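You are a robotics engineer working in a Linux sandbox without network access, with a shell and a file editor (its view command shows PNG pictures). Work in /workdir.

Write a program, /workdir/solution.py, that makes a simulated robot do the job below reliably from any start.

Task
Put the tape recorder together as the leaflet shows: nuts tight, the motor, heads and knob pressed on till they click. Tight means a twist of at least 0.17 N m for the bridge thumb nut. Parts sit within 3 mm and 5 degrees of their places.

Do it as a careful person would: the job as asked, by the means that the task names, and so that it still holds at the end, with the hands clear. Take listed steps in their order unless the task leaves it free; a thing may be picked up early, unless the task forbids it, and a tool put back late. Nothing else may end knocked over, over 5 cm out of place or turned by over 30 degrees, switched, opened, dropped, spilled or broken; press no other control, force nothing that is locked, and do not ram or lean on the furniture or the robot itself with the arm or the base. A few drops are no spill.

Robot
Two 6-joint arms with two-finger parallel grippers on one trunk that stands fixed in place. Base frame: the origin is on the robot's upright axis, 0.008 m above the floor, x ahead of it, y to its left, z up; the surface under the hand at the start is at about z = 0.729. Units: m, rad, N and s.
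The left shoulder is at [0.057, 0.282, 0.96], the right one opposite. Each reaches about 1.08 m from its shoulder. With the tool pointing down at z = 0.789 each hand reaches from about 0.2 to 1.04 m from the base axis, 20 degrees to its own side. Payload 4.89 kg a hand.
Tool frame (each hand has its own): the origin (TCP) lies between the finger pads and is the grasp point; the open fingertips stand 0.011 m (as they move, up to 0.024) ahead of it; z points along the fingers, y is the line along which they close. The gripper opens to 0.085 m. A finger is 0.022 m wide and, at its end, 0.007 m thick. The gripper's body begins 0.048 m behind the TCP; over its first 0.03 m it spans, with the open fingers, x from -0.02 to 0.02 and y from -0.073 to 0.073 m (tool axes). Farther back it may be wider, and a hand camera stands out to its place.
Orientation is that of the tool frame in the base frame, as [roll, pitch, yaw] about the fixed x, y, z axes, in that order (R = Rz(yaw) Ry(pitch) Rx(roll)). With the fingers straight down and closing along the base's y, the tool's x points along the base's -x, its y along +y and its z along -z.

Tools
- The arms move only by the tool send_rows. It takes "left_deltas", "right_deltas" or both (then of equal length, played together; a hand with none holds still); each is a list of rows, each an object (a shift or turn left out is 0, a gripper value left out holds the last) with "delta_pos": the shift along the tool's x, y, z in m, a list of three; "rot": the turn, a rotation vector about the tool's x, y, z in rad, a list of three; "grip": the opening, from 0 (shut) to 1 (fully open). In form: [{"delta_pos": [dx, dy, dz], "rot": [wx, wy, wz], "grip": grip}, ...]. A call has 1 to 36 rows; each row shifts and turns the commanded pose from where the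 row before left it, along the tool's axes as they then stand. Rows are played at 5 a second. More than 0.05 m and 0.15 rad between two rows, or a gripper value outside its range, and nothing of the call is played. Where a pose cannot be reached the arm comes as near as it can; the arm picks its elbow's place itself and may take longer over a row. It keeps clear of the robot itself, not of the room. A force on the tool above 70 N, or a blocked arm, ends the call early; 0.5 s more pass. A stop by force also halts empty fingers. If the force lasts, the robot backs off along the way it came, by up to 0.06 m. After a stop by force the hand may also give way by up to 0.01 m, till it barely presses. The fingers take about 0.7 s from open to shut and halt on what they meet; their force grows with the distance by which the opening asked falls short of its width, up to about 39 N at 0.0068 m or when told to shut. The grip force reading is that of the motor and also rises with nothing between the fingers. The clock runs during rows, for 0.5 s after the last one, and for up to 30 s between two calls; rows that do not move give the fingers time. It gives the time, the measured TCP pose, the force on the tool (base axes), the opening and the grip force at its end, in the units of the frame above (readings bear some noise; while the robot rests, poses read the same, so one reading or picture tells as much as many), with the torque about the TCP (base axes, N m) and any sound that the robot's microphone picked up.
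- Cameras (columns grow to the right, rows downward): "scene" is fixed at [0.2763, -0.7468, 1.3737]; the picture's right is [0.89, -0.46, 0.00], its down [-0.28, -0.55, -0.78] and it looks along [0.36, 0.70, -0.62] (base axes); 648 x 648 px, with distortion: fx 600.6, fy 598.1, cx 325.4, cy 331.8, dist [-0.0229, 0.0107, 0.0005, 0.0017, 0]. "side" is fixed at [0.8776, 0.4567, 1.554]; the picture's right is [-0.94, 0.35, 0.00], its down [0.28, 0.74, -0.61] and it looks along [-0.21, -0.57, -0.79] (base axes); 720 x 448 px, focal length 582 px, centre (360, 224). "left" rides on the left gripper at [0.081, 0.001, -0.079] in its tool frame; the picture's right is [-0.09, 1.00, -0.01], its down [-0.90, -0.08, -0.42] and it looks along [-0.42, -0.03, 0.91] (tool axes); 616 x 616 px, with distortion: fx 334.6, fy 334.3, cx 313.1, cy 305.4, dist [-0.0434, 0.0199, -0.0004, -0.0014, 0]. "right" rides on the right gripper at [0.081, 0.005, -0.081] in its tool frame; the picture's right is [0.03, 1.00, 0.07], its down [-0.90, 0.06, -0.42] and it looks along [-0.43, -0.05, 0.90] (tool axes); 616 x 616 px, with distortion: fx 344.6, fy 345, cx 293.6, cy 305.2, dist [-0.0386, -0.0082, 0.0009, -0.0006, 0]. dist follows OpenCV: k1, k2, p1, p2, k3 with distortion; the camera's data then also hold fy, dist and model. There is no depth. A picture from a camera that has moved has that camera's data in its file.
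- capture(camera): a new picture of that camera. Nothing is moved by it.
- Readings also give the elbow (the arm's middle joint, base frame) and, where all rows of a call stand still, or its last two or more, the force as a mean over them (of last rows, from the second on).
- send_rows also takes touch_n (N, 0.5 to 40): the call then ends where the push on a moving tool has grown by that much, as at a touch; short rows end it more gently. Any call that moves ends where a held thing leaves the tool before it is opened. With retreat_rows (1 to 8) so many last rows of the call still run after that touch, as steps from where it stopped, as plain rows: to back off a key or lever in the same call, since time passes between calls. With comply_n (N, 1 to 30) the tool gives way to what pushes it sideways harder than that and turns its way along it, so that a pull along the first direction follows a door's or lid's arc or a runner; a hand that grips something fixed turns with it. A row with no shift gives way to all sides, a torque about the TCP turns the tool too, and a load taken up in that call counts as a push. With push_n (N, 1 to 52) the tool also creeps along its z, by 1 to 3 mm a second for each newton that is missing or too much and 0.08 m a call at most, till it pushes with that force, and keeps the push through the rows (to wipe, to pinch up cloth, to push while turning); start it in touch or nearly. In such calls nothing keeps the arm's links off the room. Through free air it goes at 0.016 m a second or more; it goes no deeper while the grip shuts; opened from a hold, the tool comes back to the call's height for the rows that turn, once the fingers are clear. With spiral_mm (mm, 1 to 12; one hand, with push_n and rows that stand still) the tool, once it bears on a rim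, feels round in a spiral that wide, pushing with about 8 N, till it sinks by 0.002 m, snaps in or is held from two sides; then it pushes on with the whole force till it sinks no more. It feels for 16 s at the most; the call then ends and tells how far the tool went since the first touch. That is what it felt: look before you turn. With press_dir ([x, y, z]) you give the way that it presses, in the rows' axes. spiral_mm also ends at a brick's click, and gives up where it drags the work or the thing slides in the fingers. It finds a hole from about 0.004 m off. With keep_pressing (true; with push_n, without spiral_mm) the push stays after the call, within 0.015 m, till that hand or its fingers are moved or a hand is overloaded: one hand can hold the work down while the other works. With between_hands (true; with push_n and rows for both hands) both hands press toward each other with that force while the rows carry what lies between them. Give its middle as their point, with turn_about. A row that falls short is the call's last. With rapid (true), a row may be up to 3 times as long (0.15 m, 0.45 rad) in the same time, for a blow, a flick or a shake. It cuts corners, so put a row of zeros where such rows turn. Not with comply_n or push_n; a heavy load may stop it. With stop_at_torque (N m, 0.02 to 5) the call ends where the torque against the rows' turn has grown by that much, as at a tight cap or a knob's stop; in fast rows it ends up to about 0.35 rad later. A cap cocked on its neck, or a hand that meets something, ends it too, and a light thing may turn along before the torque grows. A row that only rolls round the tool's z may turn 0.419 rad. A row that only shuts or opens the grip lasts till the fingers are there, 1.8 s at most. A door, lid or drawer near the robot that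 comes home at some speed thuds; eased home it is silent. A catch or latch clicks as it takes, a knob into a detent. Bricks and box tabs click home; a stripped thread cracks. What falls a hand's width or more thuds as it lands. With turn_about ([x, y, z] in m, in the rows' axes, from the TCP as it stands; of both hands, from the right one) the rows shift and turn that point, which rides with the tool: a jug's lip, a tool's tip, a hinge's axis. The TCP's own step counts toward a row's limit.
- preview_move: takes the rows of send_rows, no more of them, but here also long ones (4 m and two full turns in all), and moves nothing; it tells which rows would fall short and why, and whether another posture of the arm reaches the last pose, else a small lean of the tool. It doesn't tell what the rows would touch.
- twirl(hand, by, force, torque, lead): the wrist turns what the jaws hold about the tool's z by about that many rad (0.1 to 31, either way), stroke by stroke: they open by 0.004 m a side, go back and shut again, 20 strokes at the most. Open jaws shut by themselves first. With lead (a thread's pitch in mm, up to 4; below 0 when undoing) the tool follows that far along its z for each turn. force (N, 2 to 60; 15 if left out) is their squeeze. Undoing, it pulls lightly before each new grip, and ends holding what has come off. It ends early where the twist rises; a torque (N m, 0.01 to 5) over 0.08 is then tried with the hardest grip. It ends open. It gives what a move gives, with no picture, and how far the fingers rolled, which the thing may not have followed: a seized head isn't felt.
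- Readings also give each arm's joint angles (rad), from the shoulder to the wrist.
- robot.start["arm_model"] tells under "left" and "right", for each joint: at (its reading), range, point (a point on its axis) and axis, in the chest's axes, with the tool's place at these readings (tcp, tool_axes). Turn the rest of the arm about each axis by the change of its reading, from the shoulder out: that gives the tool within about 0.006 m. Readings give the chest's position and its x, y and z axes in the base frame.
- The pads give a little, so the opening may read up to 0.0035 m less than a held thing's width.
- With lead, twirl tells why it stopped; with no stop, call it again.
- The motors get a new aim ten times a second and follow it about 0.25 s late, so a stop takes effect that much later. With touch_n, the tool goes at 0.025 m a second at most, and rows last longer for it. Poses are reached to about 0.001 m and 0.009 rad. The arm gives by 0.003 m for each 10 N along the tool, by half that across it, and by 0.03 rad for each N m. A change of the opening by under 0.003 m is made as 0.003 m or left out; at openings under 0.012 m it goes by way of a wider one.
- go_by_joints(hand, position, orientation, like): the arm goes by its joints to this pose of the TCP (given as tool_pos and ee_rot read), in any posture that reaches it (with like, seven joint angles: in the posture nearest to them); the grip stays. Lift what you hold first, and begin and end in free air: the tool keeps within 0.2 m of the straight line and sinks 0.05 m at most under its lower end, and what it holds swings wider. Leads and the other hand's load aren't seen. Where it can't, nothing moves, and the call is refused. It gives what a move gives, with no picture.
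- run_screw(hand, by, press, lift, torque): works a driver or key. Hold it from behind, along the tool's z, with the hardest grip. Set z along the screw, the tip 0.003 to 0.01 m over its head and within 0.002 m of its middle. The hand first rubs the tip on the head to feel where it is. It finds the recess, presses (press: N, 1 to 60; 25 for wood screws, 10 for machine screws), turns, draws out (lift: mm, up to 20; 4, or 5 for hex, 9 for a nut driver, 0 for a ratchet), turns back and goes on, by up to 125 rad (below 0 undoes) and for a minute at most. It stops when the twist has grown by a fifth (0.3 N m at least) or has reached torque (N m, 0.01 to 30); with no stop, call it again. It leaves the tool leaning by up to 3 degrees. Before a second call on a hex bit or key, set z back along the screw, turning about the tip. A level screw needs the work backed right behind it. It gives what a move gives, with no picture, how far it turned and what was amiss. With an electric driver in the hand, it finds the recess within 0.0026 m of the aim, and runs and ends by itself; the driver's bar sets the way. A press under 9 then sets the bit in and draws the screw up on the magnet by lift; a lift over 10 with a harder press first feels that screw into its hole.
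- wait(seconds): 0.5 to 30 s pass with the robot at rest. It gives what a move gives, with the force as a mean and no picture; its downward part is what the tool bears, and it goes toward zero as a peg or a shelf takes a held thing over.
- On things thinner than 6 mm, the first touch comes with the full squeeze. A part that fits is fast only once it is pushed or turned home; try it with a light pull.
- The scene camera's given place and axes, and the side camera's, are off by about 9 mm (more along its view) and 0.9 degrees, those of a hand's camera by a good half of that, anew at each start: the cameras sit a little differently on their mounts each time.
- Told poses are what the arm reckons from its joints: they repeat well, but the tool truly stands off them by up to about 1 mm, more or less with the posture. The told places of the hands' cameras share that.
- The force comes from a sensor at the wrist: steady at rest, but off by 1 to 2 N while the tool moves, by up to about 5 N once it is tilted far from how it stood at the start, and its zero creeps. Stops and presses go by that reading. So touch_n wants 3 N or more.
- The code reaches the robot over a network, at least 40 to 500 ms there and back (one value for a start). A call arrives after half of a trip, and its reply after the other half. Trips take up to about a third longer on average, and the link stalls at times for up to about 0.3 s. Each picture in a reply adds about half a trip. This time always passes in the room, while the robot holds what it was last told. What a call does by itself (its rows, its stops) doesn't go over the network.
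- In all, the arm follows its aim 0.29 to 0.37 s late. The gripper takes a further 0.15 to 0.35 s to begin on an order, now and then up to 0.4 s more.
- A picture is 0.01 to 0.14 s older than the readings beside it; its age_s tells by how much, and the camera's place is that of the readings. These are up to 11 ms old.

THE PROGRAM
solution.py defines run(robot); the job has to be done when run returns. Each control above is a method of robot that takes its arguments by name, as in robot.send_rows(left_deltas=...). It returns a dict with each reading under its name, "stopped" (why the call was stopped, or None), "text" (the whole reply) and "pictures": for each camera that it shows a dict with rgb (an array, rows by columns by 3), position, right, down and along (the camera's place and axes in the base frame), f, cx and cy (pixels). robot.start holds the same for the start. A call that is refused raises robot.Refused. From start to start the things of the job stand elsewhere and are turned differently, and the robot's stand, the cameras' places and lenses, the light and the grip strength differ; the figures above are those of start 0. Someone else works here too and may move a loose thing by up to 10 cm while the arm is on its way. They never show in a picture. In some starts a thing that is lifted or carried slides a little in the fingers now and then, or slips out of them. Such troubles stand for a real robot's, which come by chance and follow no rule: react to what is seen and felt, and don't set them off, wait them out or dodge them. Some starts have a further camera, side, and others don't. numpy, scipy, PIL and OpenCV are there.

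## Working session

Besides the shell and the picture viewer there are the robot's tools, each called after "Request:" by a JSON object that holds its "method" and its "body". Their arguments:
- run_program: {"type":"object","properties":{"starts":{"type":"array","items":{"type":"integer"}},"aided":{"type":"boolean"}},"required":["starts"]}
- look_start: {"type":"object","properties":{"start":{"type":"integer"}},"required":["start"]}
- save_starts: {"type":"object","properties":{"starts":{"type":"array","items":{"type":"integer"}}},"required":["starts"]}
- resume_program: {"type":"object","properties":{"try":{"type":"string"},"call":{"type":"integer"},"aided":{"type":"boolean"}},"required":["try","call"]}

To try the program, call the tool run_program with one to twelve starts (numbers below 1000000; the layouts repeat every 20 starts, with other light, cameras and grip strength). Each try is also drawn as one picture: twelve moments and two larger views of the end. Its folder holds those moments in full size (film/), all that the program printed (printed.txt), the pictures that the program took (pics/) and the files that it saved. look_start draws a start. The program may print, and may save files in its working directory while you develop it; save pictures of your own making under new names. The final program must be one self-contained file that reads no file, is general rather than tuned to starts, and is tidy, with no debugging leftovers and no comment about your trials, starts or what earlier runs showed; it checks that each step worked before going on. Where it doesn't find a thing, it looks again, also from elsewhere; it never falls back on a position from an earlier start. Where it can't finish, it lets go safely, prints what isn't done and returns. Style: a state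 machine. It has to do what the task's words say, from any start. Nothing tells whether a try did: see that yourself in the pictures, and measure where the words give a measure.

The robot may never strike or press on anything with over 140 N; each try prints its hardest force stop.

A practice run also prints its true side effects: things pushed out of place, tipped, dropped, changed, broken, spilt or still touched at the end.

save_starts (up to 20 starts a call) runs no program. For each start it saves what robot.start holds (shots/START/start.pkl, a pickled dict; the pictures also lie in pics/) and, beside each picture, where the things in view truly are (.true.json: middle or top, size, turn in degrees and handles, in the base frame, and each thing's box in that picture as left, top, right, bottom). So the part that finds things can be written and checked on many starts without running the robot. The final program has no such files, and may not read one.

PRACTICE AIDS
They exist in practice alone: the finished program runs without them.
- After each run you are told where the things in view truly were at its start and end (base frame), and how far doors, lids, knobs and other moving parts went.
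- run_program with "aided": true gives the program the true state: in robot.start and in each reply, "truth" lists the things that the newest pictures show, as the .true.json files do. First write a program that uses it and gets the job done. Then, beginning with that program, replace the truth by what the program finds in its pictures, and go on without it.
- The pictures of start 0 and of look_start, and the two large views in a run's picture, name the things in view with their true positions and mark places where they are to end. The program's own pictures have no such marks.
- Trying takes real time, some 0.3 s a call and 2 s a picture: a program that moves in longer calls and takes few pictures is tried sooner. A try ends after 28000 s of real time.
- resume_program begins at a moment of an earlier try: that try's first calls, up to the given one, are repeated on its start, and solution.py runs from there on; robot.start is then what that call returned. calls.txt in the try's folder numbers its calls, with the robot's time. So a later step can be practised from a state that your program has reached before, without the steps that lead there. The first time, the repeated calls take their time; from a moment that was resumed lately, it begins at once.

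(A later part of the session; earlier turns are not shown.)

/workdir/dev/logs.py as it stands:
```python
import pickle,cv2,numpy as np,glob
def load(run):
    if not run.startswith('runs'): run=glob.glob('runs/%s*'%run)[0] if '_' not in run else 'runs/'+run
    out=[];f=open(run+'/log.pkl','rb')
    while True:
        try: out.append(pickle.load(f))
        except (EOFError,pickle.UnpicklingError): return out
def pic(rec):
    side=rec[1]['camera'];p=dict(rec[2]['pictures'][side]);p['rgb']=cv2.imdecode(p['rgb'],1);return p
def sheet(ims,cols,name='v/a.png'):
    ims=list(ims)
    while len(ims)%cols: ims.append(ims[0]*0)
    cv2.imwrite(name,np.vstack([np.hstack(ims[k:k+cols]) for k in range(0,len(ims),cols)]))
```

```bash
cd /workdir && cat parts/70_job.py
```

```text
# ----------------------------------------------------------------------------------------------------------- the job

CARRY_STEP = 0.015
TRIES_PER_STEP = 12
STUCK = 6  # a pull in N that is more than any part weighs
STROKE = 72 * DEG
SNUG, TIGHT, FIRM = 0.1, 0.22, 0.3  # twists in N m


class State(Enum):
    FIND_CASE = auto()
    CALIBRATE = auto()
    TAKE_STOCK = auto()
    CHOOSE = auto()
    HUNT = auto()
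    INSPECT = auto()
    GRASP = auto()
    SET_DOWN = auto()
    AIM = auto()
    INSERT = auto()
    PRESS = auto()
    TIGHTEN = auto()
    CHECK = auto()
    RECOVER = auto()
    LEAVE = auto()
    END = auto()


def viewpoint(place, yaw, lean, distance):
    """The tool pose from which its camera looks at a place from that far."""
    axes = tool_axes(yaw, lean)
    return pose(place - axes @ (np.array([0.081, 0, -0.079]) + distance * np.array([-0.42, 0, 0.91])), axes)


class Job:
    """The state machine. Each state is the method of its name, and returns the next state."""

    def __init__(self, robot):
        self.robot, self.bench = robot, Bench()
        self.arms = [Arm(robot, side) for side in ('left', 'right')]
        self.arm = self.arms[1]
        self.steps, self.tries = list(LEAFLET), Counter()
        self.views, self.shunned = [], []
        self.part = self.plan = self.put = None
        self.fastened = False

    def run(self):
        state = State.FIND_CASE
        while state is not State.END:
            state = self.advance(state)

    def advance(self, state):
        self.tries[state] += 1
        if self.tries[state] > TRIES_PER_STEP:
            return State.END if state is State.LEAVE else State.LEAVE
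        try:
            return getattr(self, state.name.lower())()
        except Slipped:
            self.part.frame = self.arm.tool @ inverse(self.plan.grasp.tool)
            return State.CHECK if self.at_seat else State.HUNT
        except (Blocked, self.robot.Refused):
            return State.LEAVE if state is State.LEAVE else State.RECOVER

    @property
    def step(self):
        return self.steps[0]

    @property
    def seat(self):
        """The pose in which the part of this step is to end; the heads turn their marks to the front."""
        return spun(self.bench.seat(self.step), np.pi if self.step.kind in (ERASE_HEAD, PLAY_HEAD) else 0)

    @property
    def load(self):
        """The held part in the tool's frame, if there is one."""
        return self.part.at(inverse(self.plan.grasp.tool)) if self.arm.held_gap else None

    @property
    def at_seat(self):
        return apart(self.part.middle, self.seat[:3, 3]) < 0.01

    # ------------------------------------------------------------------------------------------- moving and looking

    def use(self, arm):
        if arm is not self.arm:
            self.go(self.arm.parking)
            self.arm = arm

    def go(self, goal, gap=None):
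        """Goes up, across and gently down to the goal; slowly, if the hand holds something."""
        arm = self.arm
        way = Room(self.bench, self.load and self.part).way(arm, goal, round(max(arm.gap, gap or 0), 2), self.load)
        if not (arm.move(way[0], step=CARRY_STEP) and arm.move(*way[1:], step=CARRY_STEP if self.load else ROW_STEP, gap=gap)
                and (way[-1][2, 3] < goal[2, 3] + 0.001 or arm.move(goal, step=0.005, touch_n=7))):
            raise Blocked

    def look_from(self, tool):
        while self.arm.strain(tool) > 0.8 and apart(tool[:3, 3], self.arm.base) > 0.5:
            tool = shifted(tool, unit((self.arm.base - tool[:3, 3]) * (1, 1, 0)) * 0.01)
        self.go(tool, FULL_GAP)
        return self.arm.look()

    def look_around(self, middle):
        """Pictures of the side of the mat that belongs to the arm in use."""
        shifts = np.array([(-0.17, 0.09, 0.19), (-0.17, 0.29, 0.19), (0, 0.29, 0.24), (0.1, 0.25, 0.32)])
        return [self.look_from(pose(middle + shift * (1, self.arm.sign, 1), tool_axes(0))) for shift in shifts]

    def look_at(self, thing, distance, count=2):
        """Pictures of a thing from different sides."""
        room, views, others = Room(self.bench), [], [other for other in self.bench.assembly if other is not thing]
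        stands = list(itertools.product(full_circle(24), (20 * DEG, 0, 35 * DEG, -20 * DEG)))
        tools = [room.raised(viewpoint(thing.middle, yaw, lean, distance)) for yaw, lean in stands]
        hidden = [1 - in_sight(thing.corners[::8] + UP * 0.003, apply(tool, (0.081, 0, -0.079)), others).mean()
                  for tool in tools]
        yaws, leans = np.transpose(stands)
        costs = 4 * np.array(hidden) + 1.5 * np.abs(leans - 20 * DEG)
        for _ in range(count):
            index = room.easiest(self.arm, tools, FULL_GAP, costs)[1]
            if index is not None:
                views.append(self.look_from(tools[index]))
                costs += 2 * np.maximum(np.cos(yaws - yaws[index]) + 0.3, 0)
        return views

    def nearest_arm(self, place):
        return min(self.arms, key=lambda arm: apart(arm.base, place) + 0.1 * (arm is not self.arm))

    def track_case(self, views, blockers=()):
        """Follows the case, which may have shifted, and tells whether the views show it."""
        bench = self.bench
        blockers = [*bench.assembly[1:], *blockers]

        def follow(frame):
            case = fit(bench.case.at(frame), views, (3, 3, 0.5, 0.1, 0.1, 2), blockers, (9, 6, 4, 3, 2, 2))
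            found = support(case, views, blockers) > 0.35 and frame[:3, 0] @ bench.case.frame[:3, 0] > 0
            if found:
                bench.move_case(case.frame)
            return found

        if follow(bench.case.frame):
            return True
        moved = find_case(views, bench.case.frame[:3, 3], 0.13, [bench.scale])[0]
        return moved.score > 0.1 and follow(moved.frame)

    def push(self, forces):
        """Pushes down harder and harder till it clicks, then eases off."""
        arm = self.arm
        for force in forces:
            arm.send([STILL] * 4, push_n=force, press_dir=(-arm.tool[2, :3]).tolist())
            if arm.clicked or arm.stopped:
                break
        arm.lift(max(arm.force[2], 0) * 0.5 * MM)

    # --------------------------------------------------------------------------------------------------- the states

    def find_case(self):
        turn_number = self.tries[State.FIND_CASE] - 1
        place = WORK_MIDDLE + (-0.1, 0.15, 0.34) + (0.07 * COMPASS[5 * turn_number % 16] if turn_number else 0)
        self.views = []
        for arm in self.arms:
            self.use(arm)
            self.views.append(self.look_from(pose(place * (1, arm.sign, 1), tool_axes(0))))
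            learn_mat_colour(arm, self.views, self.bench.level)
        case, scale = find_case(self.views, WORK_MIDDLE, 0.33, np.arange(0.89, 1.12, 0.037))
        if case.score < 0.1:
            return State.FIND_CASE
        self.bench.scale, self.bench.assembly = scale, [case]
        return State.CALIBRATE

    def calibrate(self):
        bench, case, scales = self.bench, self.bench.case, []
        for arm in self.arms[::-1]:
            self.use(arm)
            middle, yaw = case.frame[:3, 3], heading(case.middle - arm.base)
            views = [view for view in self.views if view.arm is arm]
            for axes, distance in ((tool_axes(yaw - 70 * DEG), 0.12), (tool_axes(yaw + 70 * DEG), 0.12),
                                   (tool_axes(yaw, 25 * DEG), 0.15)):
                views.append(self.look_from(pose(middle + UP * 0.03 - axes @ (-0.02, 0, distance), axes)))
            views += self.look_around(middle)
            case = max((grade(lock_on(case.at(spun(case.frame, angle)), views[3], 0.025, 0.03), views[3:4])
                        for angle in (0, np.pi)), key=lambda each: each.score)
            case, scale = calibrate(arm, views[:5], Thing(CASE, bench.shape(CASE), case.frame), bench.scale)
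            learn_mat_colour(arm, views, case.frame[2, 3])
            if grade(case, views).score < 0.2:
                arm.camera_fix = np.eye(4)
                return State.FIND_CASE
            scales.append(scale)
            self.views += views[1:]
        bench.level, bench.scale = case.frame[2, 3], np.mean(scales)
        bench.assembly = [Thing(CASE, bench.shape(CASE), case.frame)]
        return State.TAKE_STOCK

    def take_stock(self):
        """Maps the bench and finds the loose parts; when it comes to this again, it looks from other places."""
        bench, turn_number = self.bench, self.tries[State.TAKE_STOCK]
        again = bench.mat.any()
        if turn_number > 4:
            return State.LEAVE
        if again:
            self.views = []
            for arm in sorted(self.arms, key=lambda arm: arm is not self.arm):
                self.use(arm)
                self.views += self.look_at(bench.case, 0.28, 3)
                self.views += self.look_around(bench.case.frame[:3, 3] + 0.04 * COMPASS[5 * turn_number % 16])
            self.track_case(self.views[:3])
        bench.loose = []
        bench.chart(self.views)
        mat = distance_from(bench.mat) < 0.035 * turn_number
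        bench.take_stock([step.kind for step in self.steps], self.views, mat, bench.level, False)
        if again:
            self.seek(mat)
        return State.CHOOSE

    def seek(self, region):
        """Looks for missing parts of this step's kind, lying any way, on the table and on the case."""
        bench, kind = self.bench, self.step.kind
        on_case = bench.footprints([bench.case])
        for cells, level in ((region & ~on_case, 0), (region & on_case, DECK)):
            missing = [step.kind for step in self.steps].count(kind) - [thing.kind for thing in bench.loose].count(kind)
            bench.take_stock([kind] * missing, self.views, cells, bench.level + level * bench.scale * MM, True)

    def choose(self):
        """Takes the next step of the leaflet, and the nearest part for it."""
        if not self.steps:
            return State.LEAVE
        parts = [thing for thing in self.bench.loose if thing.kind is self.step.kind]
        self.part = min(parts, key=lambda part: apart(part.middle, self.seat[:3, 3]), default=None)
        return State.INSPECT if self.part else State.TAKE_STOCK

    def hunt(self):
        """Looks around the place where the part was last known."""
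        bench, lost = self.bench, self.part
        bench.loose.remove(lost)
        self.part = None
        lost.frame[2, 3] = bench.level
        self.views = self.look_at(lost, 0.28, 3)
        self.track_case(self.views)
        self.seek(bench.around(lost.middle, 0.15) & (distance_from(bench.mat) < 0.1))
        return State.CHOOSE

    def inspect(self):
        """Looks closely at the part, and plans its next carry."""
        bench, part = self.bench, self.part
        self.use(self.nearest_arm(part.middle))
        self.views = self.look_at(part, 0.15 + part.shape.extent, 3 if len(part.kind.twins) > 2 else 2)
        seen = locate(part, self.views, bench.assembly)
        if seen.score < LEAST_SCORE:
            bench.decoys.append(part.at(part.frame.copy()))
            return State.HUNT
        part.frame = seen.frame
        self.plan = Planner(bench, self.arms, part, self.seat).plan(self.arm, self.shunned)
        return State.GRASP if self.plan.arm else State.INSPECT

    def grasp(self):
        part, plan, arm, blockers = self.part, self.plan, self.plan.arm, self.bench.assembly
        self.use(arm)
        self.shunned.append(plan.pick)
        self.put = inverse(self.seat) @ plan.put @ inverse(plan.grasp.tool)
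        part.frame = plan.pick @ inverse(plan.grasp.tool)
        fingertips = apply(plan.pick, hand_shape(plan.grasp.width).edge_points)[:, 2].min()
        self.go(shifted(plan.pick, UP * (part.corners[:, 2].max() + 0.012 - fingertips)), plan.grasp.width + PICK_PLAY)
        views, unloaded = [arm.look()], arm.force[2]
        seen = fit(part.at(part.frame), views, (2, 2, 0.1, 0.3, 0.3, 2), blockers, (5, 4, 3, 2), margin=2 * MM)
        if grade(seen, views, blockers).score < 0.7 * LEAST_SCORE:
            return State.INSPECT
        part.frame, pick = seen.frame, seen.frame @ plan.grasp.tool
        if not arm.move(pick, step=0.005, touch_n=6) and arm.tool[2, 3] > pick[2, 3] + 0.001:
            raise Blocked
        arm.grip(plan.grasp.width - SQUEEZE)
        if not -0.004 < arm.gap - plan.grasp.width < 0.002:
            arm.let_go(PICK_PLAY)
            return State.INSPECT
        arm.held_gap, error = arm.gap, inverse(pick) @ arm.tool
        plan.grasp.tool = plan.grasp.tool @ pose(error[:3, 3] * (1, 0, 1), turn(turn_vector(error[:3, :3]) * Y))
        arm.lift(0.008, step=0.004)
        if arm.force[2] < unloaded - STUCK:
            arm.lift(-0.008, step=0.004)
            arm.let_go(PUT_PLAY)
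            raise Blocked
        self.shunned.pop()
        return State.AIM if plan.to_seat else State.SET_DOWN

    def set_down(self):
        arm, plan = self.arm, self.plan
        self.go(shifted(plan.put, UP * 0.008))
        arm.sink(plan.put[2, 3] - 0.003, 3, step=0.002)
        self.part.frame = arm.tool @ inverse(plan.grasp.tool)
        arm.let_go(PICK_PLAY)
        return State.INSPECT

    def aim(self):
        """Looks at the seat from two sides, and at how the part sits in the fingers."""
        arm, bench, part, grasp = self.arm, self.bench, self.part, self.plan.grasp

        def hover():
            return shifted(self.seat @ self.put @ grasp.tool, UP * (self.step.entry * bench.scale * MM + 0.008))

        room, spins = Room(bench, part), np.array([90, -90, 60, -60, 0]) * DEG
        tools = [room.raised(spun(hover(), spin), self.load) for spin in spins]
        index = room.easiest(arm, tools, arm.gap, 2 * np.cos(spins))[1]
        views = []
        for first in (True, False):
            self.go(tools[-1 if index is None else index] if first else hover())
            views.append(arm.look())
            part.frame = arm.tool @ inverse(grasp.tool)
            views[-1].loads, before = [part.at(part.frame)], self.seat
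            if not self.track_case(views) and not first:
                raise Blocked
            if apart(before[:3, 3], self.seat[:3, 3]) > 0.01:
                return State.AIM
        if self.step.holder is BRIDGE:
            bridge = bench.holder(self.step)
            fit(bridge, views, (1, 1, 0.5, 0.3, 0.3, 1), bench.assembly[bench.assembly.index(bridge) + 1:])
        views[1].loads = []
        fit(part, views[1:], (0.6, 0.2, 0.2, 0.2, 0.3, 0.3), (), (6, 4, 3, 2, 2), arm.tool[:3, :3], 0.7 * MM)
        grasp.tool = inverse(part.frame) @ arm.tool
        return State.INSERT

    def insert(self):
        arm, step, size = self.arm, self.step, self.bench.scale * MM
        home = self.seat @ self.put @ self.plan.grasp.tool
        arm.clicked = self.fastened = False
        arm.settle(shifted(home, UP * (step.entry * size + 0.003)))
        slack = 0.002 if step.fastening is Fastening.NONE else 7.5 * size
        if not any(arm.sink(home[2, 3] - 0.002, 8) < slack + 0.002 for _ in range(3)):
            arm.send([STILL] * 3, push_n=10, spiral_mm=3, press_dir=(-arm.tool[2, :3]).tolist())
            arm.sink(home[2, 3] - 0.002, 8)
        if step.fastening is Fastening.CLICK and not arm.clicked and arm.tool[2, 3] < home[2, 3] + slack:
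            self.push((15, 22, 30))
        self.part.frame = arm.tool @ inverse(self.plan.grasp.tool)
        arm.let_go(PUT_PLAY)
        self.fastened = step.fastening is Fastening.NONE or arm.clicked
        return State.CHECK

    def press(self):
        """Presses the part home with the shut fingertips."""
        arm, top = self.arm, apply(self.part.frame, UP * self.part.shape.height)
        stands = list(itertools.product(full_circle(24), (0, 15 * DEG, -15 * DEG)))
        tools = [pose(top, tool_axes(yaw, lean)) @ pose((-0.006 * np.sign(lean), 0, -tip_reach(0))) for yaw, lean in stands]
        tool = tools[Room(self.bench, self.part).easiest(arm, tools, 0.0, [4 * abs(lean) for _, lean in stands])[1] or 0]
        self.go(shifted(tool, UP * 0.008), 0.0)
        arm.sink(tool[2, 3] - 0.004, 4)
        self.push((15, 25, 35, 50))
        self.fastened = arm.clicked or self.tries[State.PRESS] > 1
        return State.CHECK

    def tighten(self):
        """Runs the nut down in strokes that keep the fingers off the pin beside it, then twists it tight."""
        arm, width = self.arm, 2 * self.part.shape.radius
        place = apply(self.seat, UP * (7.5 * self.bench.scale * MM + tip_reach(width)))
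        pins = [self.bench.seat(step)[:3, 3] - place for step in LEAFLET if step.kind is GUIDE]
        tools = [pose(place, tool_axes(heading(min(pins, key=np.linalg.norm)) + flip)) for flip in (0, np.pi)]
        arm, middle = min(itertools.product(self.arms, tools), key=lambda choice: (choice[0] is not arm) + sum(
            choice[0].effort(spun(choice[1], side * STROKE / 2)) for side in (-1, 0, 1)))
        self.use(arm)
        start = spun(middle, STROKE / 2)

        def twist(torque):
            arm.grip(width + 0.006)
            arm.move(start)
            arm.grip(0)
            arm.send(roll_rows(0.72, ROWS_PER_CALL), stop_at_torque=torque)
            return 'torque' in arm.stopped

        self.go(start, width + 0.006)
        for _ in range(45):
            back = wrapped(tool_yaw(arm.tool) - tool_yaw(start))
            arm.send([grip_row(width + 0.006), *roll_rows(back, 4), STILL, grip_row(width - 0.002), *roll_rows(STROKE, 4)],
                     stop_at_torque=SNUG)
            self.fastened = bool(arm.stopped) and twist(TIGHT)
            if self.fastened:
                twist(FIRM)
                twist(FIRM)
                break
        arm.grip(width + 0.006)
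        return State.CHECK

    def check(self):
        """Looks whether the part is on its pin, and how far down."""
        bench, part, step = self.bench, self.part, self.step
        self.views = self.look_at(part.at(self.seat), 0.13 + part.shape.extent)
        self.track_case(self.views, [part.at(self.seat)])
        lifts = np.arange(0, step.entry + 2, 1.5) * bench.scale * MM
        seen = max((grade(part.at(shifted(self.seat, UP * lift)), self.views, bench.assembly) for lift in lifts),
                   key=lambda each: each.score)
        grade(fit(seen, self.views, (0.7, 0.7, 1.5, 2, 2, 3), bench.assembly), self.views, bench.assembly)
        if seen.score < 0.5 * LEAST_SCORE:
            return State.HUNT
        part.frame = seen.frame
        short = np.linalg.norm(seen.middle - part.at(self.seat).middle)
        home = short < 0.0025 and seen.tilt < 4 * DEG
        if step.fastening is not Fastening.NONE and not (home and self.fastened) and short < 0.009:
            return State.PRESS if step.fastening is Fastening.CLICK else State.TIGHTEN
        if not home:
            return State.INSPECT
        bench.loose.remove(part)
        bench.assembly.append(part)
        self.steps.pop(0)
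        self.part, self.shunned, self.tries, self.fastened = None, [], Counter(), False
        return State.CHOOSE

    def recover(self):
        """Backs off from what the hand met; a held part is set down to be taken anew."""
        arm = self.arm
        arm.lift(0.02)
        if not self.bench.mat.any():
            return State.FIND_CASE
        if arm.held_gap:
            self.bench.bare &= ~self.bench.around(arm.tool[:3, 3], 0.02)
            self.plan.put = Planner(self.bench, self.arms, self.part, self.seat).set_down(arm, self.plan.grasp)[1]
            self.plan.put = self.plan.pick if self.plan.put is None else self.plan.put
            return State.SET_DOWN
        return State.CHOOSE if not self.part else State.CHECK if self.at_seat else State.INSPECT

    def leave(self):
        if self.steps and self.tries[State.LEAVE] == 1:
            print('Not fitted:', ', '.join(step.kind.name for step in self.steps))
        if self.arm.held_gap:
            self.plan.put = self.plan.pick
            self.set_down()
        self.go(self.arm.parking, FULL_GAP)
        return State.END


def run(robot):
    Job(robot).run()
```

```bash
cd /workdir && cat build.py dev/tail.py dev/off.py dev/sub.py dev/calls.py; ls runs; ls v; cat runs/017_start3/trace.txt | tail -75
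```

```text
import sys,glob,pickle
a=dict(x.split('=') for x in sys.argv[1:] if '=' in x)
s=''.join(open(f).read() for f in sorted(glob.glob('parts/*.py')))
if 'final' not in sys.argv:
    snap=None
    if 'run' in a:
        f=open('runs/%s/snaps.pkl'%a['run'],'rb')
        try:
            while True:
                n,x=pickle.load(f)
                if n==int(a['call']): snap=x
        except EOFError: pass
        snap['state']=a.get('state',snap['state']);print(snap['state']);snap=pickle.dumps(snap)
    import zlib,base64
    s+=open('dev/rec.py').read()+'\nimport zlib,base64\nUNTIL=%s\nRESUME=%s\n'%(a.get('until',99),snap and 'zlib.decompress(base64.b64decode(%r))'%base64.b64encode(zlib.compress(snap)))+open('dev/tail.py').read()
open('solution.py','w').write(s);compile(s,'s','exec');print(s.count('\n'),'lines')


import pickle, sys, time, traceback
np.set_printoptions(precision=1, suppress=True, linewidth=250)
_NAMES={'case':CASE,'head bridge':BRIDGE,'flywheel':FLYWHEEL,'motor':MOTOR,'platter':PLATTER,'nut':NUT,'guide':GUIDE,'knob':KNOB,'idler':IDLER,'pinch':ROLLER,'erase':ERASE_HEAD,'play':PLAY_HEAD,'full':FULL_REEL,'empty':EMPTY_REEL}
_KINDS={k.name:k for k in _NAMES.values()}
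def snapshot(j,state):
    b=j.bench;T=lambda L:[(t.kind.name,t.frame.copy()) for t in L];p=j.plan
    return dict(state=state.name,level=b.level,scale=b.scale,bare=np.packbits(b.bare),mat=np.packbits(b.mat),boards=b.boards.astype(np.float16),fringes=b.fringes.astype(np.float16),assembly=T(b.assembly),loose=T(b.loose),decoys=T(b.decoys),
        arms=[(a.camera_fix,a.mat_colour,a.held_gap,a.clicked) for a in j.arms],arm=j.arms.index(j.arm),steps=[LEAFLET.index(s) for s in j.steps],part=b.loose.index(j.part) if j.part in b.loose else None,
        plan=p and p.arm and (p.cost,j.arms.index(p.arm),vars(p.grasp).copy(),p.pick,p.put,p.to_seat),extra={k:v for k,v in vars(j).items() if k not in('robot','bench','arms','arm','steps','tries','views','part','plan')})
def restore(j,s):
    b=j.bench;b.level,b.scale,b.boards=s['level'],s['scale'],s['boards'].astype(float);b.fringes=s['fringes'].astype(float);U=lambda x:np.unpackbits(x)[:b.bare.size].reshape(b.bare.shape)>0;b.bare,b.mat=U(s['bare']),U(s['mat'])
    for k in('assembly','loose','decoys'): setattr(b,k,[Thing(_KINDS[n],b.shape(_KINDS[n]),f.copy()) for n,f in s[k]])
    for a,v in zip(j.arms,s['arms']): a.camera_fix,a.mat_colour,a.held_gap,a.clicked=v
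    j.arm=j.arms[s['arm']];j.steps=[LEAFLET[i] for i in s['steps']];j.part=None if s['part'] is None else b.loose[s['part']];vars(j).update(s['extra'])
    if s['plan']: c,a,g,*r=s['plan'];j.plan=Plan(c,j.arms[a],Grasp(**g),*r)
    return State[s['state']]
NOTES=[]
def note(*a): NOTES.append(' '.join(str(x) for x in a))
def mm(v): return '('+' '.join('%.1f'%(1000*x) for x in v)+')'
def dg(R): return '<'+' '.join('%.1f'%x for x in turn_vector(R[:3,:3])/DEG)+'>'
def wrap(owner,name,before=None,after=None):
    get,put=(owner.get,owner.__setitem__) if isinstance(owner,dict) else (lambda n:getattr(owner,n),lambda n,f:setattr(owner,n,f))
    f=get(name)
    def g(*a,**k):
        m=before(*a,**k) if before else None
        r=f(*a,**k)
        if after: after(r,m,*a,**k)
        return r
    put(name,g)
def instrument(G):
    caller=lambda:sys._getframe(3).f_code.co_name
    def fitted(r,m,t,views,*a,**k):
        c=caller()
        if c in('aim','grasp','check','feel_load'):
            R=(views[-1].tool if views and c!='check' else np.eye(4))[:3,:3];note('fit',t.kind.name[:4],mm(R.T@(t.middle-m.middle)),dg(R.T@t.frame[:3,:3]@m.frame[:3,:3].T@R))
    wrap(G,'fit',lambda t,*a,**k:t.at(t.frame.copy()),fitted)
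    wrap(G,'grade',None,lambda r,m,*a,**k:caller() in('grasp','check','calibrate','aim') and note('s%.2f'%r.score))
    wrap(G,'locate',None,lambda r,m,t,*a:note('loc s%.2f'%r.score,mm(r.middle-t.middle),'tilt %.0f'%(r.tilt/DEG),'turn %.0f'%(np.linalg.norm(turn_vector(r.frame[:3,:3]@t.frame[:3,:3].T))/DEG)))
    wrap(Job,'track_case',lambda j,*a:j.bench.case.frame.copy(),lambda r,m,j,v,bl=():note('case',mm((j.bench.case.frame-m)[:3,3]),'%.1f'%(turn_vector(m[:3,:3].T@j.bench.case.frame[:3,:3])[2]/DEG),'s%.2f'%support(j.bench.case,v,[*j.bench.assembly[1:],*bl]),'' if r else 'LOST'))
    wrap(Planner,'plan',lambda *a:time.process_time(),lambda p,m,s,*a:note('plan %.1f'%p.cost,*([p.arm.side,'seat' if p.to_seat else 'mat','g%.1f'%p.grasp.cost,'lean %.0f>%.0f'%(np.arccos(-p.pick[2,2])/DEG,np.arccos(min(1,-p.put[2,2]))/DEG)] if p.arm else []),'%.0fs'%(time.process_time()-m)))
    wrap(Arm,'sink',None,lambda r,m,a,*x,**k:note('sink %.1f%s'%(r*1000,'T' if a.stopped else '')))
    wrap(Arm,'settle',lambda a,g:a.robot.count,lambda r,m,a,g:note('settle%d'%(a.robot.count-m),mm((a.tool-g)[:3,3])))
    def sent(r,z,a,rows,**k):
        if 'push_n' in k: note('%s%d dz%.1f F%s%s'%('spiral' if 'spiral_mm' in k else 'push',k['push_n'],(a.tool[2,3]-z)*1000,a.force.round(0),' CLICK' if a.clicked else ''))
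        if 'torque' in a.stopped or k.get('stop_at_torque',0)>.15: note('tq%.2f%s@%d'%(k['stop_at_torque'],'!' if a.stopped else '-',a.robot.count))
        if a.stopped and not any(w in a.stopped for w in('as was asked','torque grew','it sank')): note('STOP',a.stopped[:90])
    wrap(Arm,'send',lambda a,*x,**k:a.tool[2,3],sent)
    def heard(a,reply):
        if reply.get('heard'): note('HEARD',reply['heard'])
        for k,v in reply.items():
            if 'out of reach' in k or 'block' in k: note('REACH',k[:12],v)
        if 'left the tool' in (reply['stopped'] or ''): note('SLIP',np.round(reply[a.side+'_tool_pos'],3).tolist())
    wrap(Arm,'read',heard)
    wrap(Bench,'take_stock',lambda b,*a:len(b.loose),lambda r,n,b,w,*a:w and note('stock',len(w),*['%s %.2f%s'%(t.kind.name[:4],t.score,'' if len(w)>2 else mm(t.middle)+' t%.0f'%(t.tilt/DEG)) for t in b.loose[n:]]))
def against_truth(j):
    truth=getattr(j.robot,'truth',None);p=j.part
    ts=[t for t in truth or [] if p and next((k for n,k in _NAMES.items() if n in t['name']),None) is p.kind]
    if ts:
        t=min(ts,key=lambda t:apart(t['centre'],p.middle));return ' TRUE %s t%d y%d'%(mm(np.array(t['centre'])-p.middle),t['tilt'],wrapped(t['yaw']*DEG-heading(p.frame[:3,0]))/DEG if not p.kind.is_round else 0)
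    return ''
def run(robot):
    robot=Recorder(robot);instrument(Job.run.__globals__);j=Job(robot);state=State.FIND_CASE;out=open('trace.txt','w');snaps=open('snaps.pkl','wb');odd=[]
    if RESUME: state=restore(j,pickle.loads(RESUME))
    try:
        while state is not State.END:
            n=robot.count;pickle.dump((n,snapshot(j,state)),snaps);snaps.flush();name=j.steps[0].kind.name if j.steps else '-';robot.truth=None
            nxt=j.advance(state)
            print('%d t%.0f %s %s>%s:'%(n,robot.time,name,state.name,nxt.name),'; '.join(NOTES)+against_truth(j),file=out,flush=True)
            if nxt.name in('HUNT','RECOVER','PRESS') or nxt.name=='INSPECT' and state.name not in('CHOOSE','SET_DOWN') or nxt.name=='TAKE_STOCK' and state.name!='CALIBRATE': odd.append('%s:%s>%s%s'%(name,state.name,nxt.name,'(slip)' if 'SLIP' in ' '.join(NOTES) else ''))
            NOTES.clear();state=nxt
            if len(LEAFLET)-len(j.steps)>=UNTIL and state is State.CHOOSE: state=State.LEAVE
    except Exception:
        print(NOTES,traceback.format_exc()[-700:],file=out,flush=True);print(traceback.format_exc()[-400:])
    print('left',len(j.steps),'t%.0f'%robot.time,' '.join('%s*%d'%x if x[1]>1 else x[0] for x in Counter(odd).items()))
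import os;os.environ['OMP_NUM_THREADS']='1';os.environ['OPENBLAS_NUM_THREADS']='1'
import glob,sys,time
exec(open('dev/logs.py').read())
for _f in sorted(glob.glob('parts/*.py')): exec(compile(open(_f).read(),_f,'exec'))
np.set_printoptions(precision=2,suppress=True,linewidth=200)
SURVEYS=sorted(glob.glob('runs/00[67]_start*'),key=lambda r:int(r.split('start')[1]))
NAMES={'case':CASE,'head bridge':BRIDGE,'flywheel':FLYWHEEL,'motor':MOTOR,'platter':PLATTER,'nut':NUT,'guide':GUIDE,'knob':KNOB,'idler':IDLER,'pinch':ROLLER,'erase':ERASE_HEAD,'play':PLAY_HEAD,'full':FULL_REEL,'empty':EMPTY_REEL}
class Fake:
    def __init__(s,start): s.start=start
def replay(run):
    L=load(run);rb=Fake(L[0][2]);arms={s:Arm(rb,s) for s in('left','right')};views=[];truth=[]
    for i,r in enumerate(L):
        if 'refused' in r[2]: continue
        for t in r[2].get('truth') or []:
            if not any(u['name']==t['name'] and apart(u['centre'],t['centre'])<.01 for u in truth): truth.append(t)
        if r[0]=='capture':
            p=pic(r);v=View(p,arms[r[1]['camera']]);v.raw=p['rgb'];v.call=i;v.truth=r[2].get('truth');views.append(v)
        elif 'left_tool_pos' in r[2]:
            for a in arms.values(): a.read(r[2])
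    return arms,views,truth
def kind_of(t): return next((k for n,k in NAMES.items() if n in t['name']),None)
def true_scale(truth): return [t for t in truth if 'case' in t['name']][0]['size'][0]/.232
def true_frame(t,s):
    k=kind_of(t);R=turn(UP*t['yaw']*DEG)
    if k is MOTOR: R=turn(UP*(t['yaw']-90)*DEG)@turn(X*t['tilt']*DEG)
    elif k in(ERASE_HEAD,PLAY_HEAD): R=R@turn(X*t['tilt']*DEG)
    return pose(np.array(t['centre'])-R@Shape(k.pieces,s).middle,R)
def draw(thing,v,size=400,pad=12,blockers=(),text='',margin=4*MM):
    p,sl,off,w=edge_terms(thing,v,2,blockers,margin);uv=v.project(p);al=v.project(thing.outline(v.eye)[0])
    c=(al.min(0)+al.max(0))/2;r=(al.max(0)-al.min(0)).max()/2+pad;s=size/2/r
    M=np.array([[-s,0,size/2+s*c[0]],[0,-s,size/2+s*c[1]]])
    im=cv2.warpAffine(v.raw[:,:,::-1].copy(),M,(size,size),flags=cv2.INTER_CUBIC);im=(255*(im/255.)**.75).astype(np.uint8)
    for q,x in zip(uv@M[:,:2].T+M[:,2],w*EDGE_NOISE**2): cv2.circle(im,tuple(np.round(q*16).astype(int)),18,(0,255,0) if x>.3 else (255,0,255),-1,cv2.LINE_AA,4)
    cv2.putText(im,text,(3,14),0,.5,(0,0,0),3);cv2.putText(im,text,(3,14),0,.5,(0,255,255),1)
    return im
def setup(run):
    arms,views,truth=replay(run);F,sc,cal=pickle.load(open('dev/calib.pkl','rb'))[run]
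    for k,a in arms.items(): a.camera_fix=cal[k][0];learn_mat_colour(a,views,F[2,3])
    return arms,views,truth,Thing(CASE,Shape(CASE.pieces,sc),F),sc
def measure_dims(kind,G,pieces,frame,sc,views,blockers=(),free=(2,2,2,3,3,3),sig=1.,reaches=(3,3,2,2,2,2),margin=4*MM):
    keys=list(G);vals=np.zeros(6+len(keys));first=frame
    for reach in reaches:
        P={k:G[k]+d for k,d in zip(keys,vals[6:])};sh=Shape(pieces(P),sc);shs=[Shape(pieces(dict(P,**{k:P[k]+1e-4})),sc) for k in keys];terms=[]
        for v in views:
            eye=apply(inverse(frame),v.eye);p,w=sh.edges(eye);W=apply(frame,p);ok=~sh.hides(p,eye)&v.shows(W,margin)&in_sight(W,v.eye,blockers)
            sl,off,wt=v.measure(W[ok],w[ok]@frame[:3,:3].T,reach)
            J=[((apply(frame,s2.edges(eye)[0])-W)[ok]*sl).sum(1)/1e-4 if len(s2.edges(eye)[0])==len(p) else 0*off for s2 in shs]
            terms.append((np.column_stack([motion_columns(W[ok],sl,first),*J]),off,wt))
        vals=solve(terms,vals,np.r_[np.array(free)*np.repeat((MM,DEG),3),[sig]*len(keys)]);frame=first@motion(vals)
    return P,Thing(kind,sh,frame)
KINDS={k.name:k for k in NAMES.values()}
def bench_of(n):
    b=Bench();b.level,b.scale,b.bare,b.mat,(b.boards,b.fringes),T=pickle.load(open('dev/bench%s.pkl'%n,'rb'))
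    T=[Thing(KINDS[k],b.shape(KINDS[k]),f) for k,f in T];b.assembly=T[:1];b.loose=T[1:];return b
def srun(n): return next(r for r in SURVEYS if r.endswith('start%s'%n))
exec(open('dev/tail.py').read().split('NOTES=[]')[0])
def snaps(run):
    f=open('runs/%s/snaps.pkl'%run,'rb');out=[]
    try:
        while True: out.append(pickle.load(f))
    except (EOFError,pickle.UnpicklingError): return out
class Run:
    def __init__(s,run): s.name=run;s.L=load(run);s.S=snaps(run);s.T=open('runs/%s/trace.txt'%run).read().split('\n')
    def job(s,call=None,index=None):
        """The job as it stood at a call, and the views taken in the state that began there."""
        i=index if index is not None else max(k for k,(n,x) in enumerate(s.S) if n==call);call=s.S[i][0];end=s.S[i+1][0] if i+1<len(s.S) else len(s.L)-1
        j=Job(Fake(s.L[0][2]));restore(j,s.S[i][1]);return j,s.views(j,call,end)
    def views(s,j,a,b):
        V=[];held=[x.held_gap for x in j.arms]
        for x in j.arms: x.held_gap=None
        for i in range(max(a-1,0),b+1):
            r=s.L[i]
            if r[0]=='capture' and i>a: p=pic(r);v=View(p,j.arms[r[1]['camera']=='right']);v.raw=p['rgb'];v.call=i;v.truth=r[2].get('truth');V.append(v)
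            elif r[0]!='capture' and 'left_tool_pos' in r[2]:
                for x in j.arms: x.read(r[2])
        for x,h in zip(j.arms,held): x.held_gap=h
        return V
def sub(f,a,b):
    import glob
    f=glob.glob('parts/%s*'%f)[0] if f.isdigit() else f
    s=open(f).read();assert s.count(a)==1,(f,s.count(a),a);open(f,'w').write(s.replace(a,b))
def cut(f,a,b,new):
    import glob
    f=glob.glob('parts/%s*'%f)[0];s=open(f).read();i=s.index(a);k=s.index(b,i);open(f,'w').write(s[:i]+new+s[k:])
import sys
exec(open('dev/logs.py').read())
from scipy.spatial.transform import Rotation
np.set_printoptions(precision=1,suppress=True,linewidth=200)
L=load(sys.argv[1]);side='right'
for rng in sys.argv[2:]:
  a,b=map(int,rng.split('-'))
  for i in range(a+1,min(b+1,len(L))):
    n,k,r=L[i]
    if n=='capture': print(i,'capture');continue
    if 'refused' in r: print(i,n,r);continue
    s=''
    for sd in('left','right'):
        if sd+'_deltas' in k:
            side=sd;rows=k[sd+'_deltas'];R=Rotation.from_euler('xyz',r[sd+'_ee_rot']).as_matrix()
            s='%s%d d%s r%s g%s'%(sd[0],len(rows),R@np.sum([x.get('delta_pos',[0,0,0]) for x in rows],0)*1000,np.degrees(np.sum([x.get('rot',[0,0,0]) for x in rows],0)),[round(x['grip']*85,1) for x in rows if 'grip' in x])
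    R=Rotation.from_euler('xyz',r[side+'_ee_rot']).as_matrix()
    print(i,s or n,*['%s=%s'%(x[:5],v) for x,v in k.items() if 'deltas' not in x and x!='press_dir'],'->',np.array(r[side+'_tool_pos'])*1000,np.degrees([R[0,2],R[1,2],np.arctan2(-R[0,1],R[1,1])]),'F',np.array(r[side+'_ft_force']),'Tz%.2f'%r[side+'_wrist_torque'][2],'gap %.1f %.0fN'%(r[side+'_finger_gap']*1000,r[side+'_finger_force']),(r['stopped'] or '')[:30],r.get('heard') or '')
002_start0
003_start0
004_start0
006_start1
006_start3
006_start5
006_start7
007_start0
007_start12
007_start14
007_start16
007_start18
007_start2
007_start8
007_start9
008_start0
009_start0
010_start0
011_start0
012_start0
013_start0
014_start0
014_start1
014_start2
015_start0
015_start3
015_start4
015_start5
015_start6
015_start7
016_start3
016_start5
016_start8
017_start10
017_start11
017_start3
017_start9
a.png
b.png
c.png
leaf.png
m00.png
m01.png
m02.png
m03.png
m04.png
m05.png
m06.png
m07.png
m08.png
m09.png
m10.png
m11.png
o0
o1
scenes0.png
scenes1.png
scenes2.png
scenes3.png
scenes4.png
271 t440 platter INSERT>CHECK: settle2 (0.4 -0.3 0.4); sink 2.7T TRUE (0.1 -0.4 0.5) t0 y0
275 t450 platter CHECK>CHOOSE: case (-0.0 0.1 0.1) -0.0 s0.68 ; fit plat (0.0 0.2 0.6) <-0.1 -0.0 -0.0>; s0.55
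283 t450 bridge CHOOSE>INSPECT: 
283 t466 bridge INSPECT>GRASP: loc s0.49 (0.3 0.1 0.6) tilt 1 turn 0; plan 0.7 right seat g0.0 lean 1>0 0s TRUE (-0.6 -0.4 -0.8) t0 y0
293 t479 bridge GRASP>AIM: fit brid (0.1 0.3 -0.2) <0.0 -0.2 -0.0>; s0.45 TRUE (-0.4 -0.2 7.0) t0 y0
301 t492 bridge AIM>INSERT: case (0.4 -1.5 0.5) 0.1 s0.74 ; case (-0.0 0.1 -0.1) 0.0 s0.74 ; fit brid (0.2 -0.0 0.0) <0.1 -0.3 -0.2> TRUE (-0.4 0.8 -1.2) t0 y0
310 t498 bridge INSERT>CHECK: settle1 (0.1 0.3 0.1); sink 2.4 TRUE (-0.4 -0.0 -1.2) t0 y0
313 t509 bridge CHECK>CHOOSE: case (0.0 -0.0 0.2) -0.0 s0.73 ; fit brid (0.3 -0.5 0.2) <-0.0 -0.6 0.1>; s0.41
321 t509 thumb nut CHOOSE>INSPECT: 
321 t526 thumb nut INSPECT>GRASP: loc s0.55 (0.2 0.1 0.9) tilt 1 turn 1; plan 0.0 left seat g0.0 lean 1>0 0s TRUE (-0.2 -0.9 0.5) t0 y0
331 t540 thumb nut GRASP>AIM: fit thum (-0.0 -0.0 -0.0) <-0.0 0.0 0.0>; s0.52 TRUE (-0.2 -0.9 7.5) t0 y0
339 t553 thumb nut AIM>INSERT: case (-0.6 1.2 -0.6) -0.1 s0.68 ; case (-0.0 -0.0 -0.1) -0.0 s0.71 ; fit thum (0.1 0.2 -0.1) <0.0 -0.0 0.0> TRUE (-0.0 -0.5 0.4) t1 y0
348 t558 thumb nut INSERT>CHECK: settle2 (-0.1 -0.2 0.1); sink 7.4T TRUE (-0.2 -0.6 -0.2) t0 y0
352 t568 thumb nut CHECK>TIGHTEN: case (0.1 0.0 0.1) 0.1 s0.65 ; fit thum (-0.1 0.1 -0.8) <-0.6 0.5 -0.0>; s0.41 TRUE (-0.1 -0.6 -0.4) t0 y0
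360 t714 thumb nut TIGHTEN>CHECK: tq0.10!@390; tq0.22!@394; tq0.30!@398; tq0.30!@402 TRUE (-0.1 -0.6 -5.4) t0 y0
403 t724 thumb nut CHECK>CHOOSE: case (0.1 -0.1 -0.0) -0.0 s0.66 ; fit thum (-0.1 0.2 0.0) <0.7 0.9 0.0>; s0.41
411 t724 thumb nut CHOOSE>INSPECT: 
411 t735 thumb nut INSPECT>GRASP: loc s0.64 (-0.8 0.8 0.2) tilt 1 turn 1; plan 0.4 right seat g0.0 lean 1>0 0s TRUE (-0.5 -0.6 0.6) t0 y0
419 t754 thumb nut GRASP>AIM: fit thum (0.1 -1.2 -0.0) <-0.1 0.0 0.0>; s0.51 TRUE (0.2 0.5 8.6) t0 y0
429 t767 thumb nut AIM>INSERT: case (0.3 -0.8 0.5) 0.1 s0.68 ; case (-0.1 -0.1 0.1) 0.0 s0.70 ; fit thum (-0.4 -0.1 -0.3) <-0.0 -0.1 0.0> TRUE (-1.2 0.6 0.1) t1 y0
438 t772 thumb nut INSERT>CHECK: settle1 (0.1 0.2 0.1); sink 6.7T TRUE (-0.5 0.2 0.1) t0 y0
441 t781 thumb nut CHECK>TIGHTEN: case (-0.1 0.0 -0.0) -0.1 s0.66 ; fit thum (0.1 -0.1 -0.8) <-0.5 0.3 -0.0>; s0.49 TRUE (-0.0 0.5 -0.7) t0 y0
449 t914 thumb nut TIGHTEN>CHECK: tq0.10!@477; tq0.22!@481; tq0.30!@485; tq0.30!@489 TRUE (-1.0 0.5 -5.7) t0 y0
490 t924 thumb nut CHECK>CHOOSE: case (-0.1 -0.1 -0.1) -0.0 s0.63 ; fit thum (0.1 -0.1 -1.4) <-0.8 0.4 -0.0>; s0.41
498 t924 play head CHOOSE>INSPECT: 
498 t948 play head INSPECT>GRASP: loc s0.63 (-0.1 -0.8 0.2) tilt 90 turn 179; plan 3.3 left mat g0.1 lean 49>41 0s TRUE (-0.5 -0.9 0.5) t90 y0
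512 t963 play head GRASP>SET_DOWN: fit play (0.3 0.3 0.3) <0.6 0.2 -0.4>; s0.54 TRUE (-1.0 -1.1 8.5) t90 y0
520 t973 play head SET_DOWN>INSPECT: sink 2.8T TRUE (-1.1 -1.1 0.5) t0 y0
525 t992 play head INSPECT>GRASP: loc s0.62 (-1.0 0.3 0.0) tilt 0 turn 180; plan 0.2 left seat g0.0 lean 0>1 0s TRUE (-0.1 -1.3 0.5) t0 y-179
537 t1009 play head GRASP>AIM: fit play (0.3 0.1 0.0) <-0.0 0.1 -0.8>; s0.54 TRUE (-0.1 -1.0 8.6) t0 y-179
545 t1022 play head AIM>INSERT: case (2.3 0.8 -0.4) -0.5 s0.50 ; case (0.4 0.3 0.1) 0.3 s0.47 ; fit brid (0.3 -0.4 0.1) <0.2 -0.3 0.7>; fit play (-0.3 -0.0 -0.0) <-0.0 -0.1 0.0> TRUE (-0.1 -0.8 0.2) t0 y179
554 t1042 play head INSERT>CHECK: settle3 (-0.4 0.1 -0.0); sink 11.1T; sink 11.1T; sink 10.2T; spiral10 dz-0.8 F[0. 0. 2.]; sink 7.3T; push15 dz-0.9 F[-0.  4. 15.]; HEARD snap; push22 dz-4.6 F[-0.  4. 15.] CLICK TRUE (0.0 -0.3 1.0) t1 y-179
566 t1051 play head CHECK>CHOOSE: case (-0.7 -0.2 -0.9) -0.6 s0.38 ; fit play (-0.8 -0.3 0.8) <0.5 -2.5 0.3>; s0.33
574 t1051 erase head CHOOSE>INSPECT: 
574 t1071 erase head INSPECT>GRASP: loc s0.67 (-0.0 0.9 -0.2) tilt 91 turn 1; plan 3.4 left mat g0.1 lean 41>50 0s TRUE (-0.2 -1.1 0.4) t90 y0
586 t1086 erase head GRASP>SET_DOWN: fit eras (-0.2 0.2 0.2) <0.1 0.0 0.1>; s0.54 TRUE (-0.6 -1.0 8.5) t90 y0
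594 t1096 erase head SET_DOWN>INSPECT: sink 4.1T TRUE (0.1 -1.0 -0.3) t0 y0
599 t1116 erase head INSPECT>GRASP: loc s0.67 (-0.1 -0.2 -1.0) tilt 0 turn 180; plan 0.1 left seat g0.0 lean 0>0 0s TRUE (0.2 -0.9 0.7) t0 y-179
611 t1132 erase head GRASP>AIM: fit eras (-0.1 -0.1 0.0) <0.0 -0.1 -0.4>; s0.58 TRUE (-1.0 -0.9 8.7) t0 y-179
619 t1145 erase head AIM>INSERT: case (-0.4 -0.3 0.8) 0.1 s0.50 ; case (-1.2 0.1 -0.0) -0.0 s0.48 ; fit brid (0.2 0.9 0.0) <-0.1 -0.2 -1.1>; fit eras (0.0 0.0 0.0) <-0.0 0.0 0.0> TRUE (-0.7 -0.6 0.9) t0 y179
628 t1153 erase head INSERT>CHECK: settle2 (0.2 0.5 0.1); sink 6.8T; push15 dz-1.4 F[-1.  1. 14.]; HEARD snap; push22 dz-3.8 F[-2.  0. 16.] CLICK TRUE (-0.8 -0.8 0.1) t0 y-179
635 t1168 erase head CHECK>CHOOSE: case (-0.7 0.5 -0.1) 0.5 s0.75 ; fit eras (1.2 -0.2 -0.0) <-0.3 0.4 0.1>; s0.50
643 t1168 tape guide CHOOSE>INSPECT: 
643 t1183 tape guide INSPECT>GRASP: loc s0.51 (-0.0 -0.1 0.4) tilt 1 turn 1; plan 1.9 right seat g0.0 lean 1>0 0s TRUE (-0.6 -0.0 -0.3) t0 y0
653 t1198 tape guide GRASP>AIM: fit tape (-0.2 0.0 0.0) <-0.0 0.0 0.0>; s0.47 TRUE (-0.7 0.9 8.7) t0 y0
661 t1212 tape guide AIM>INSERT: case (-0.1 -1.4 0.7) 0.2 s0.65 ; case (0.3 -0.0 -0.2) -0.1 s0.72 ; fit brid (0.4 -0.9 0.1) <0.4 0.3 0.1>; fit tape (-0.1 -0.0 0.0) <-0.0 -0.0 -0.0> TRUE (-0.3 0.3 -0.3) t1 y0
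670 t1217 tape guide INSERT>CHECK: settle1 (0.3 -0.5 0.2); sink 2.2 TRUE (-0.9 0.5 0.4) t0 y0
673 t1228 tape guide CHECK>CHOOSE: case (0.1 -0.2 0.0) -0.0 s0.67 ; fit tape (0.6 0.1 0.3) <-0.1 1.9 -0.0>; s0.28
681 t1228 tape guide CHOOSE>INSPECT: 
681 t1241 tape guide INSPECT>GRASP: loc s0.50 (-0.6 0.2 0.7) tilt 1 turn 2; plan 1.9 right seat g0.0 lean 1>1 0s TRUE (-1.0 0.9 -0.4) t0 y0
689 t1255 tape guide GRASP>AIM: fit tape (-0.2 -0.1 0.0) <-0.1 0.0 -0.0>; s0.42 TRUE (-1.2 0.9 7.7) t0 y0
697 t1270 tape guide AIM>INSERT: case (-0.1 0.2 0.1) 0.1 s0.63 ; case (0.1 0.1 0.0) -0.0 s0.76 ; fit brid (-0.2 -0.2 0.1) <-0.1 -0.0 0.3>; fit tape (0.1 0.1 -0.0) <-0.0 0.0 0.0> TRUE (-0.5 -0.2 5.1) t1 y0
706 t1275 tape guide INSERT>CHECK: settle1 (0.6 -0.5 0.0); sink 0.7 TRUE (-0.2 -0.2 1.3) t0 y0
709 t1286 tape guide CHECK>CHOOSE: case (-0.1 -0.0 0.1) -0.0 s0.73 ; fit tape (0.3 -0.5 -0.2) <0.3 1.2 -0.0>; s0.35
717 t1286 pinch roller CHOOSE>INSPECT: 
717 t1298 pinch roller INSPECT>GRASP: loc s0.64 (0.1 0.1 -0.0) tilt 1 turn 1; plan 2.8 right seat g0.0 lean 1>1 1s TRUE (-0.7 -0.2 -0.1) t0 y0
725 t1314 pinch roller GRASP>AIM: fit pinc (0.2 0.0 -0.0) <-0.1 0.1 0.0>; s0.68 TRUE (-0.5 -0.2 7.9) t0 y0
733 t1325 pinch roller AIM>INSERT: case (-0.1 0.2 -0.3) 0.0 s0.75 ; case (-0.1 -0.0 0.2) -0.0 s0.75 ; fit brid (-0.2 -0.2 0.1) <-0.0 0.2 0.0>; fit pinc (-0.1 -0.1 0.0) <0.0 0.0 0.0> TRUE (-0.3 0.3 -0.2) t1 y0
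742 t1343 pinch roller INSERT>CHECK: settle1 (0.3 0.1 0.3); sink 17.3T; sink 17.2T; sink 17.3T; spiral10 dz0.0 F[1. 1. 0.]; sink 17.1T TRUE (-1.0 0.2 -4.0) t30 y0
749 t1353 pinch roller CHECK>HUNT: case (0.2 -0.2 -0.2) -0.0 s0.72 ; fit pinc (-0.2 0.3 0.2) <2.0 -0.3 0.1>; s0.09 TRUE (-1.0 0.2 -4.0) t30 y0
757 t1371 pinch roller HUNT>CHOOSE: case (-0.0 0.2 0.3) -0.0 s0.65 ; stock 1; stock 1
769 t1371 pinch roller CHOOSE>TAKE_STOCK: 
769 t1447 pinch roller TAKE_STOCK>CHOOSE: case (-0.2 -0.2 0.0) 0.0 s0.77 ; stock 4 knob 0.62 empt 0.56 full 0.54; stock 1; stock 1
827 t1447 pinch roller CHOOSE>TAKE_STOCK: 
827 t1536 pinch roller TAKE_STOCK>CHOOSE: case (-0.3 1.2 -0.8) -0.1 s0.78 ; stock 4 knob 0.63 empt 0.59 full 0.55; stock 1; stock 1
885 t1536 pinch roller CHOOSE>TAKE_STOCK: 
885 t1626 pinch roller TAKE_STOCK>CHOOSE: case (0.2 -1.1 0.6) 0.1 s0.82 ; stock 4 empt 0.70 knob 0.64 full 0.55; stock 1 pinc 0.23(385.6 -12.5 747.6) t90
943 t1626 pinch roller CHOOSE>INSPECT: 
943 t1654 pinch roller INSPECT>HUNT: loc s0.12 (-10.3 2.4 0.7) tilt 90 turn 98 TRUE (292.4 99.5 67.4) t30 y0
951 t1674 pinch roller HUNT>CHOOSE: case (2.8 1.6 -0.3) -0.3 s0.60 ; stock 1; stock 1
963 t1674 pinch roller CHOOSE>TAKE_STOCK: 
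963 t1755 pinch roller TAKE_STOCK>CHOOSE: case (-2.9 -0.6 -0.3) 0.2 s0.76 ; stock 4 knob 0.69 full 0.58 empt 0.57; stock 1; stock 1
1021 t1755 pinch roller CHOOSE>TAKE_STOCK: 
1021 t1755 pinch roller TAKE_STOCK>LEAVE: 
1021 t1777 pinch roller LEAVE>END: 
```

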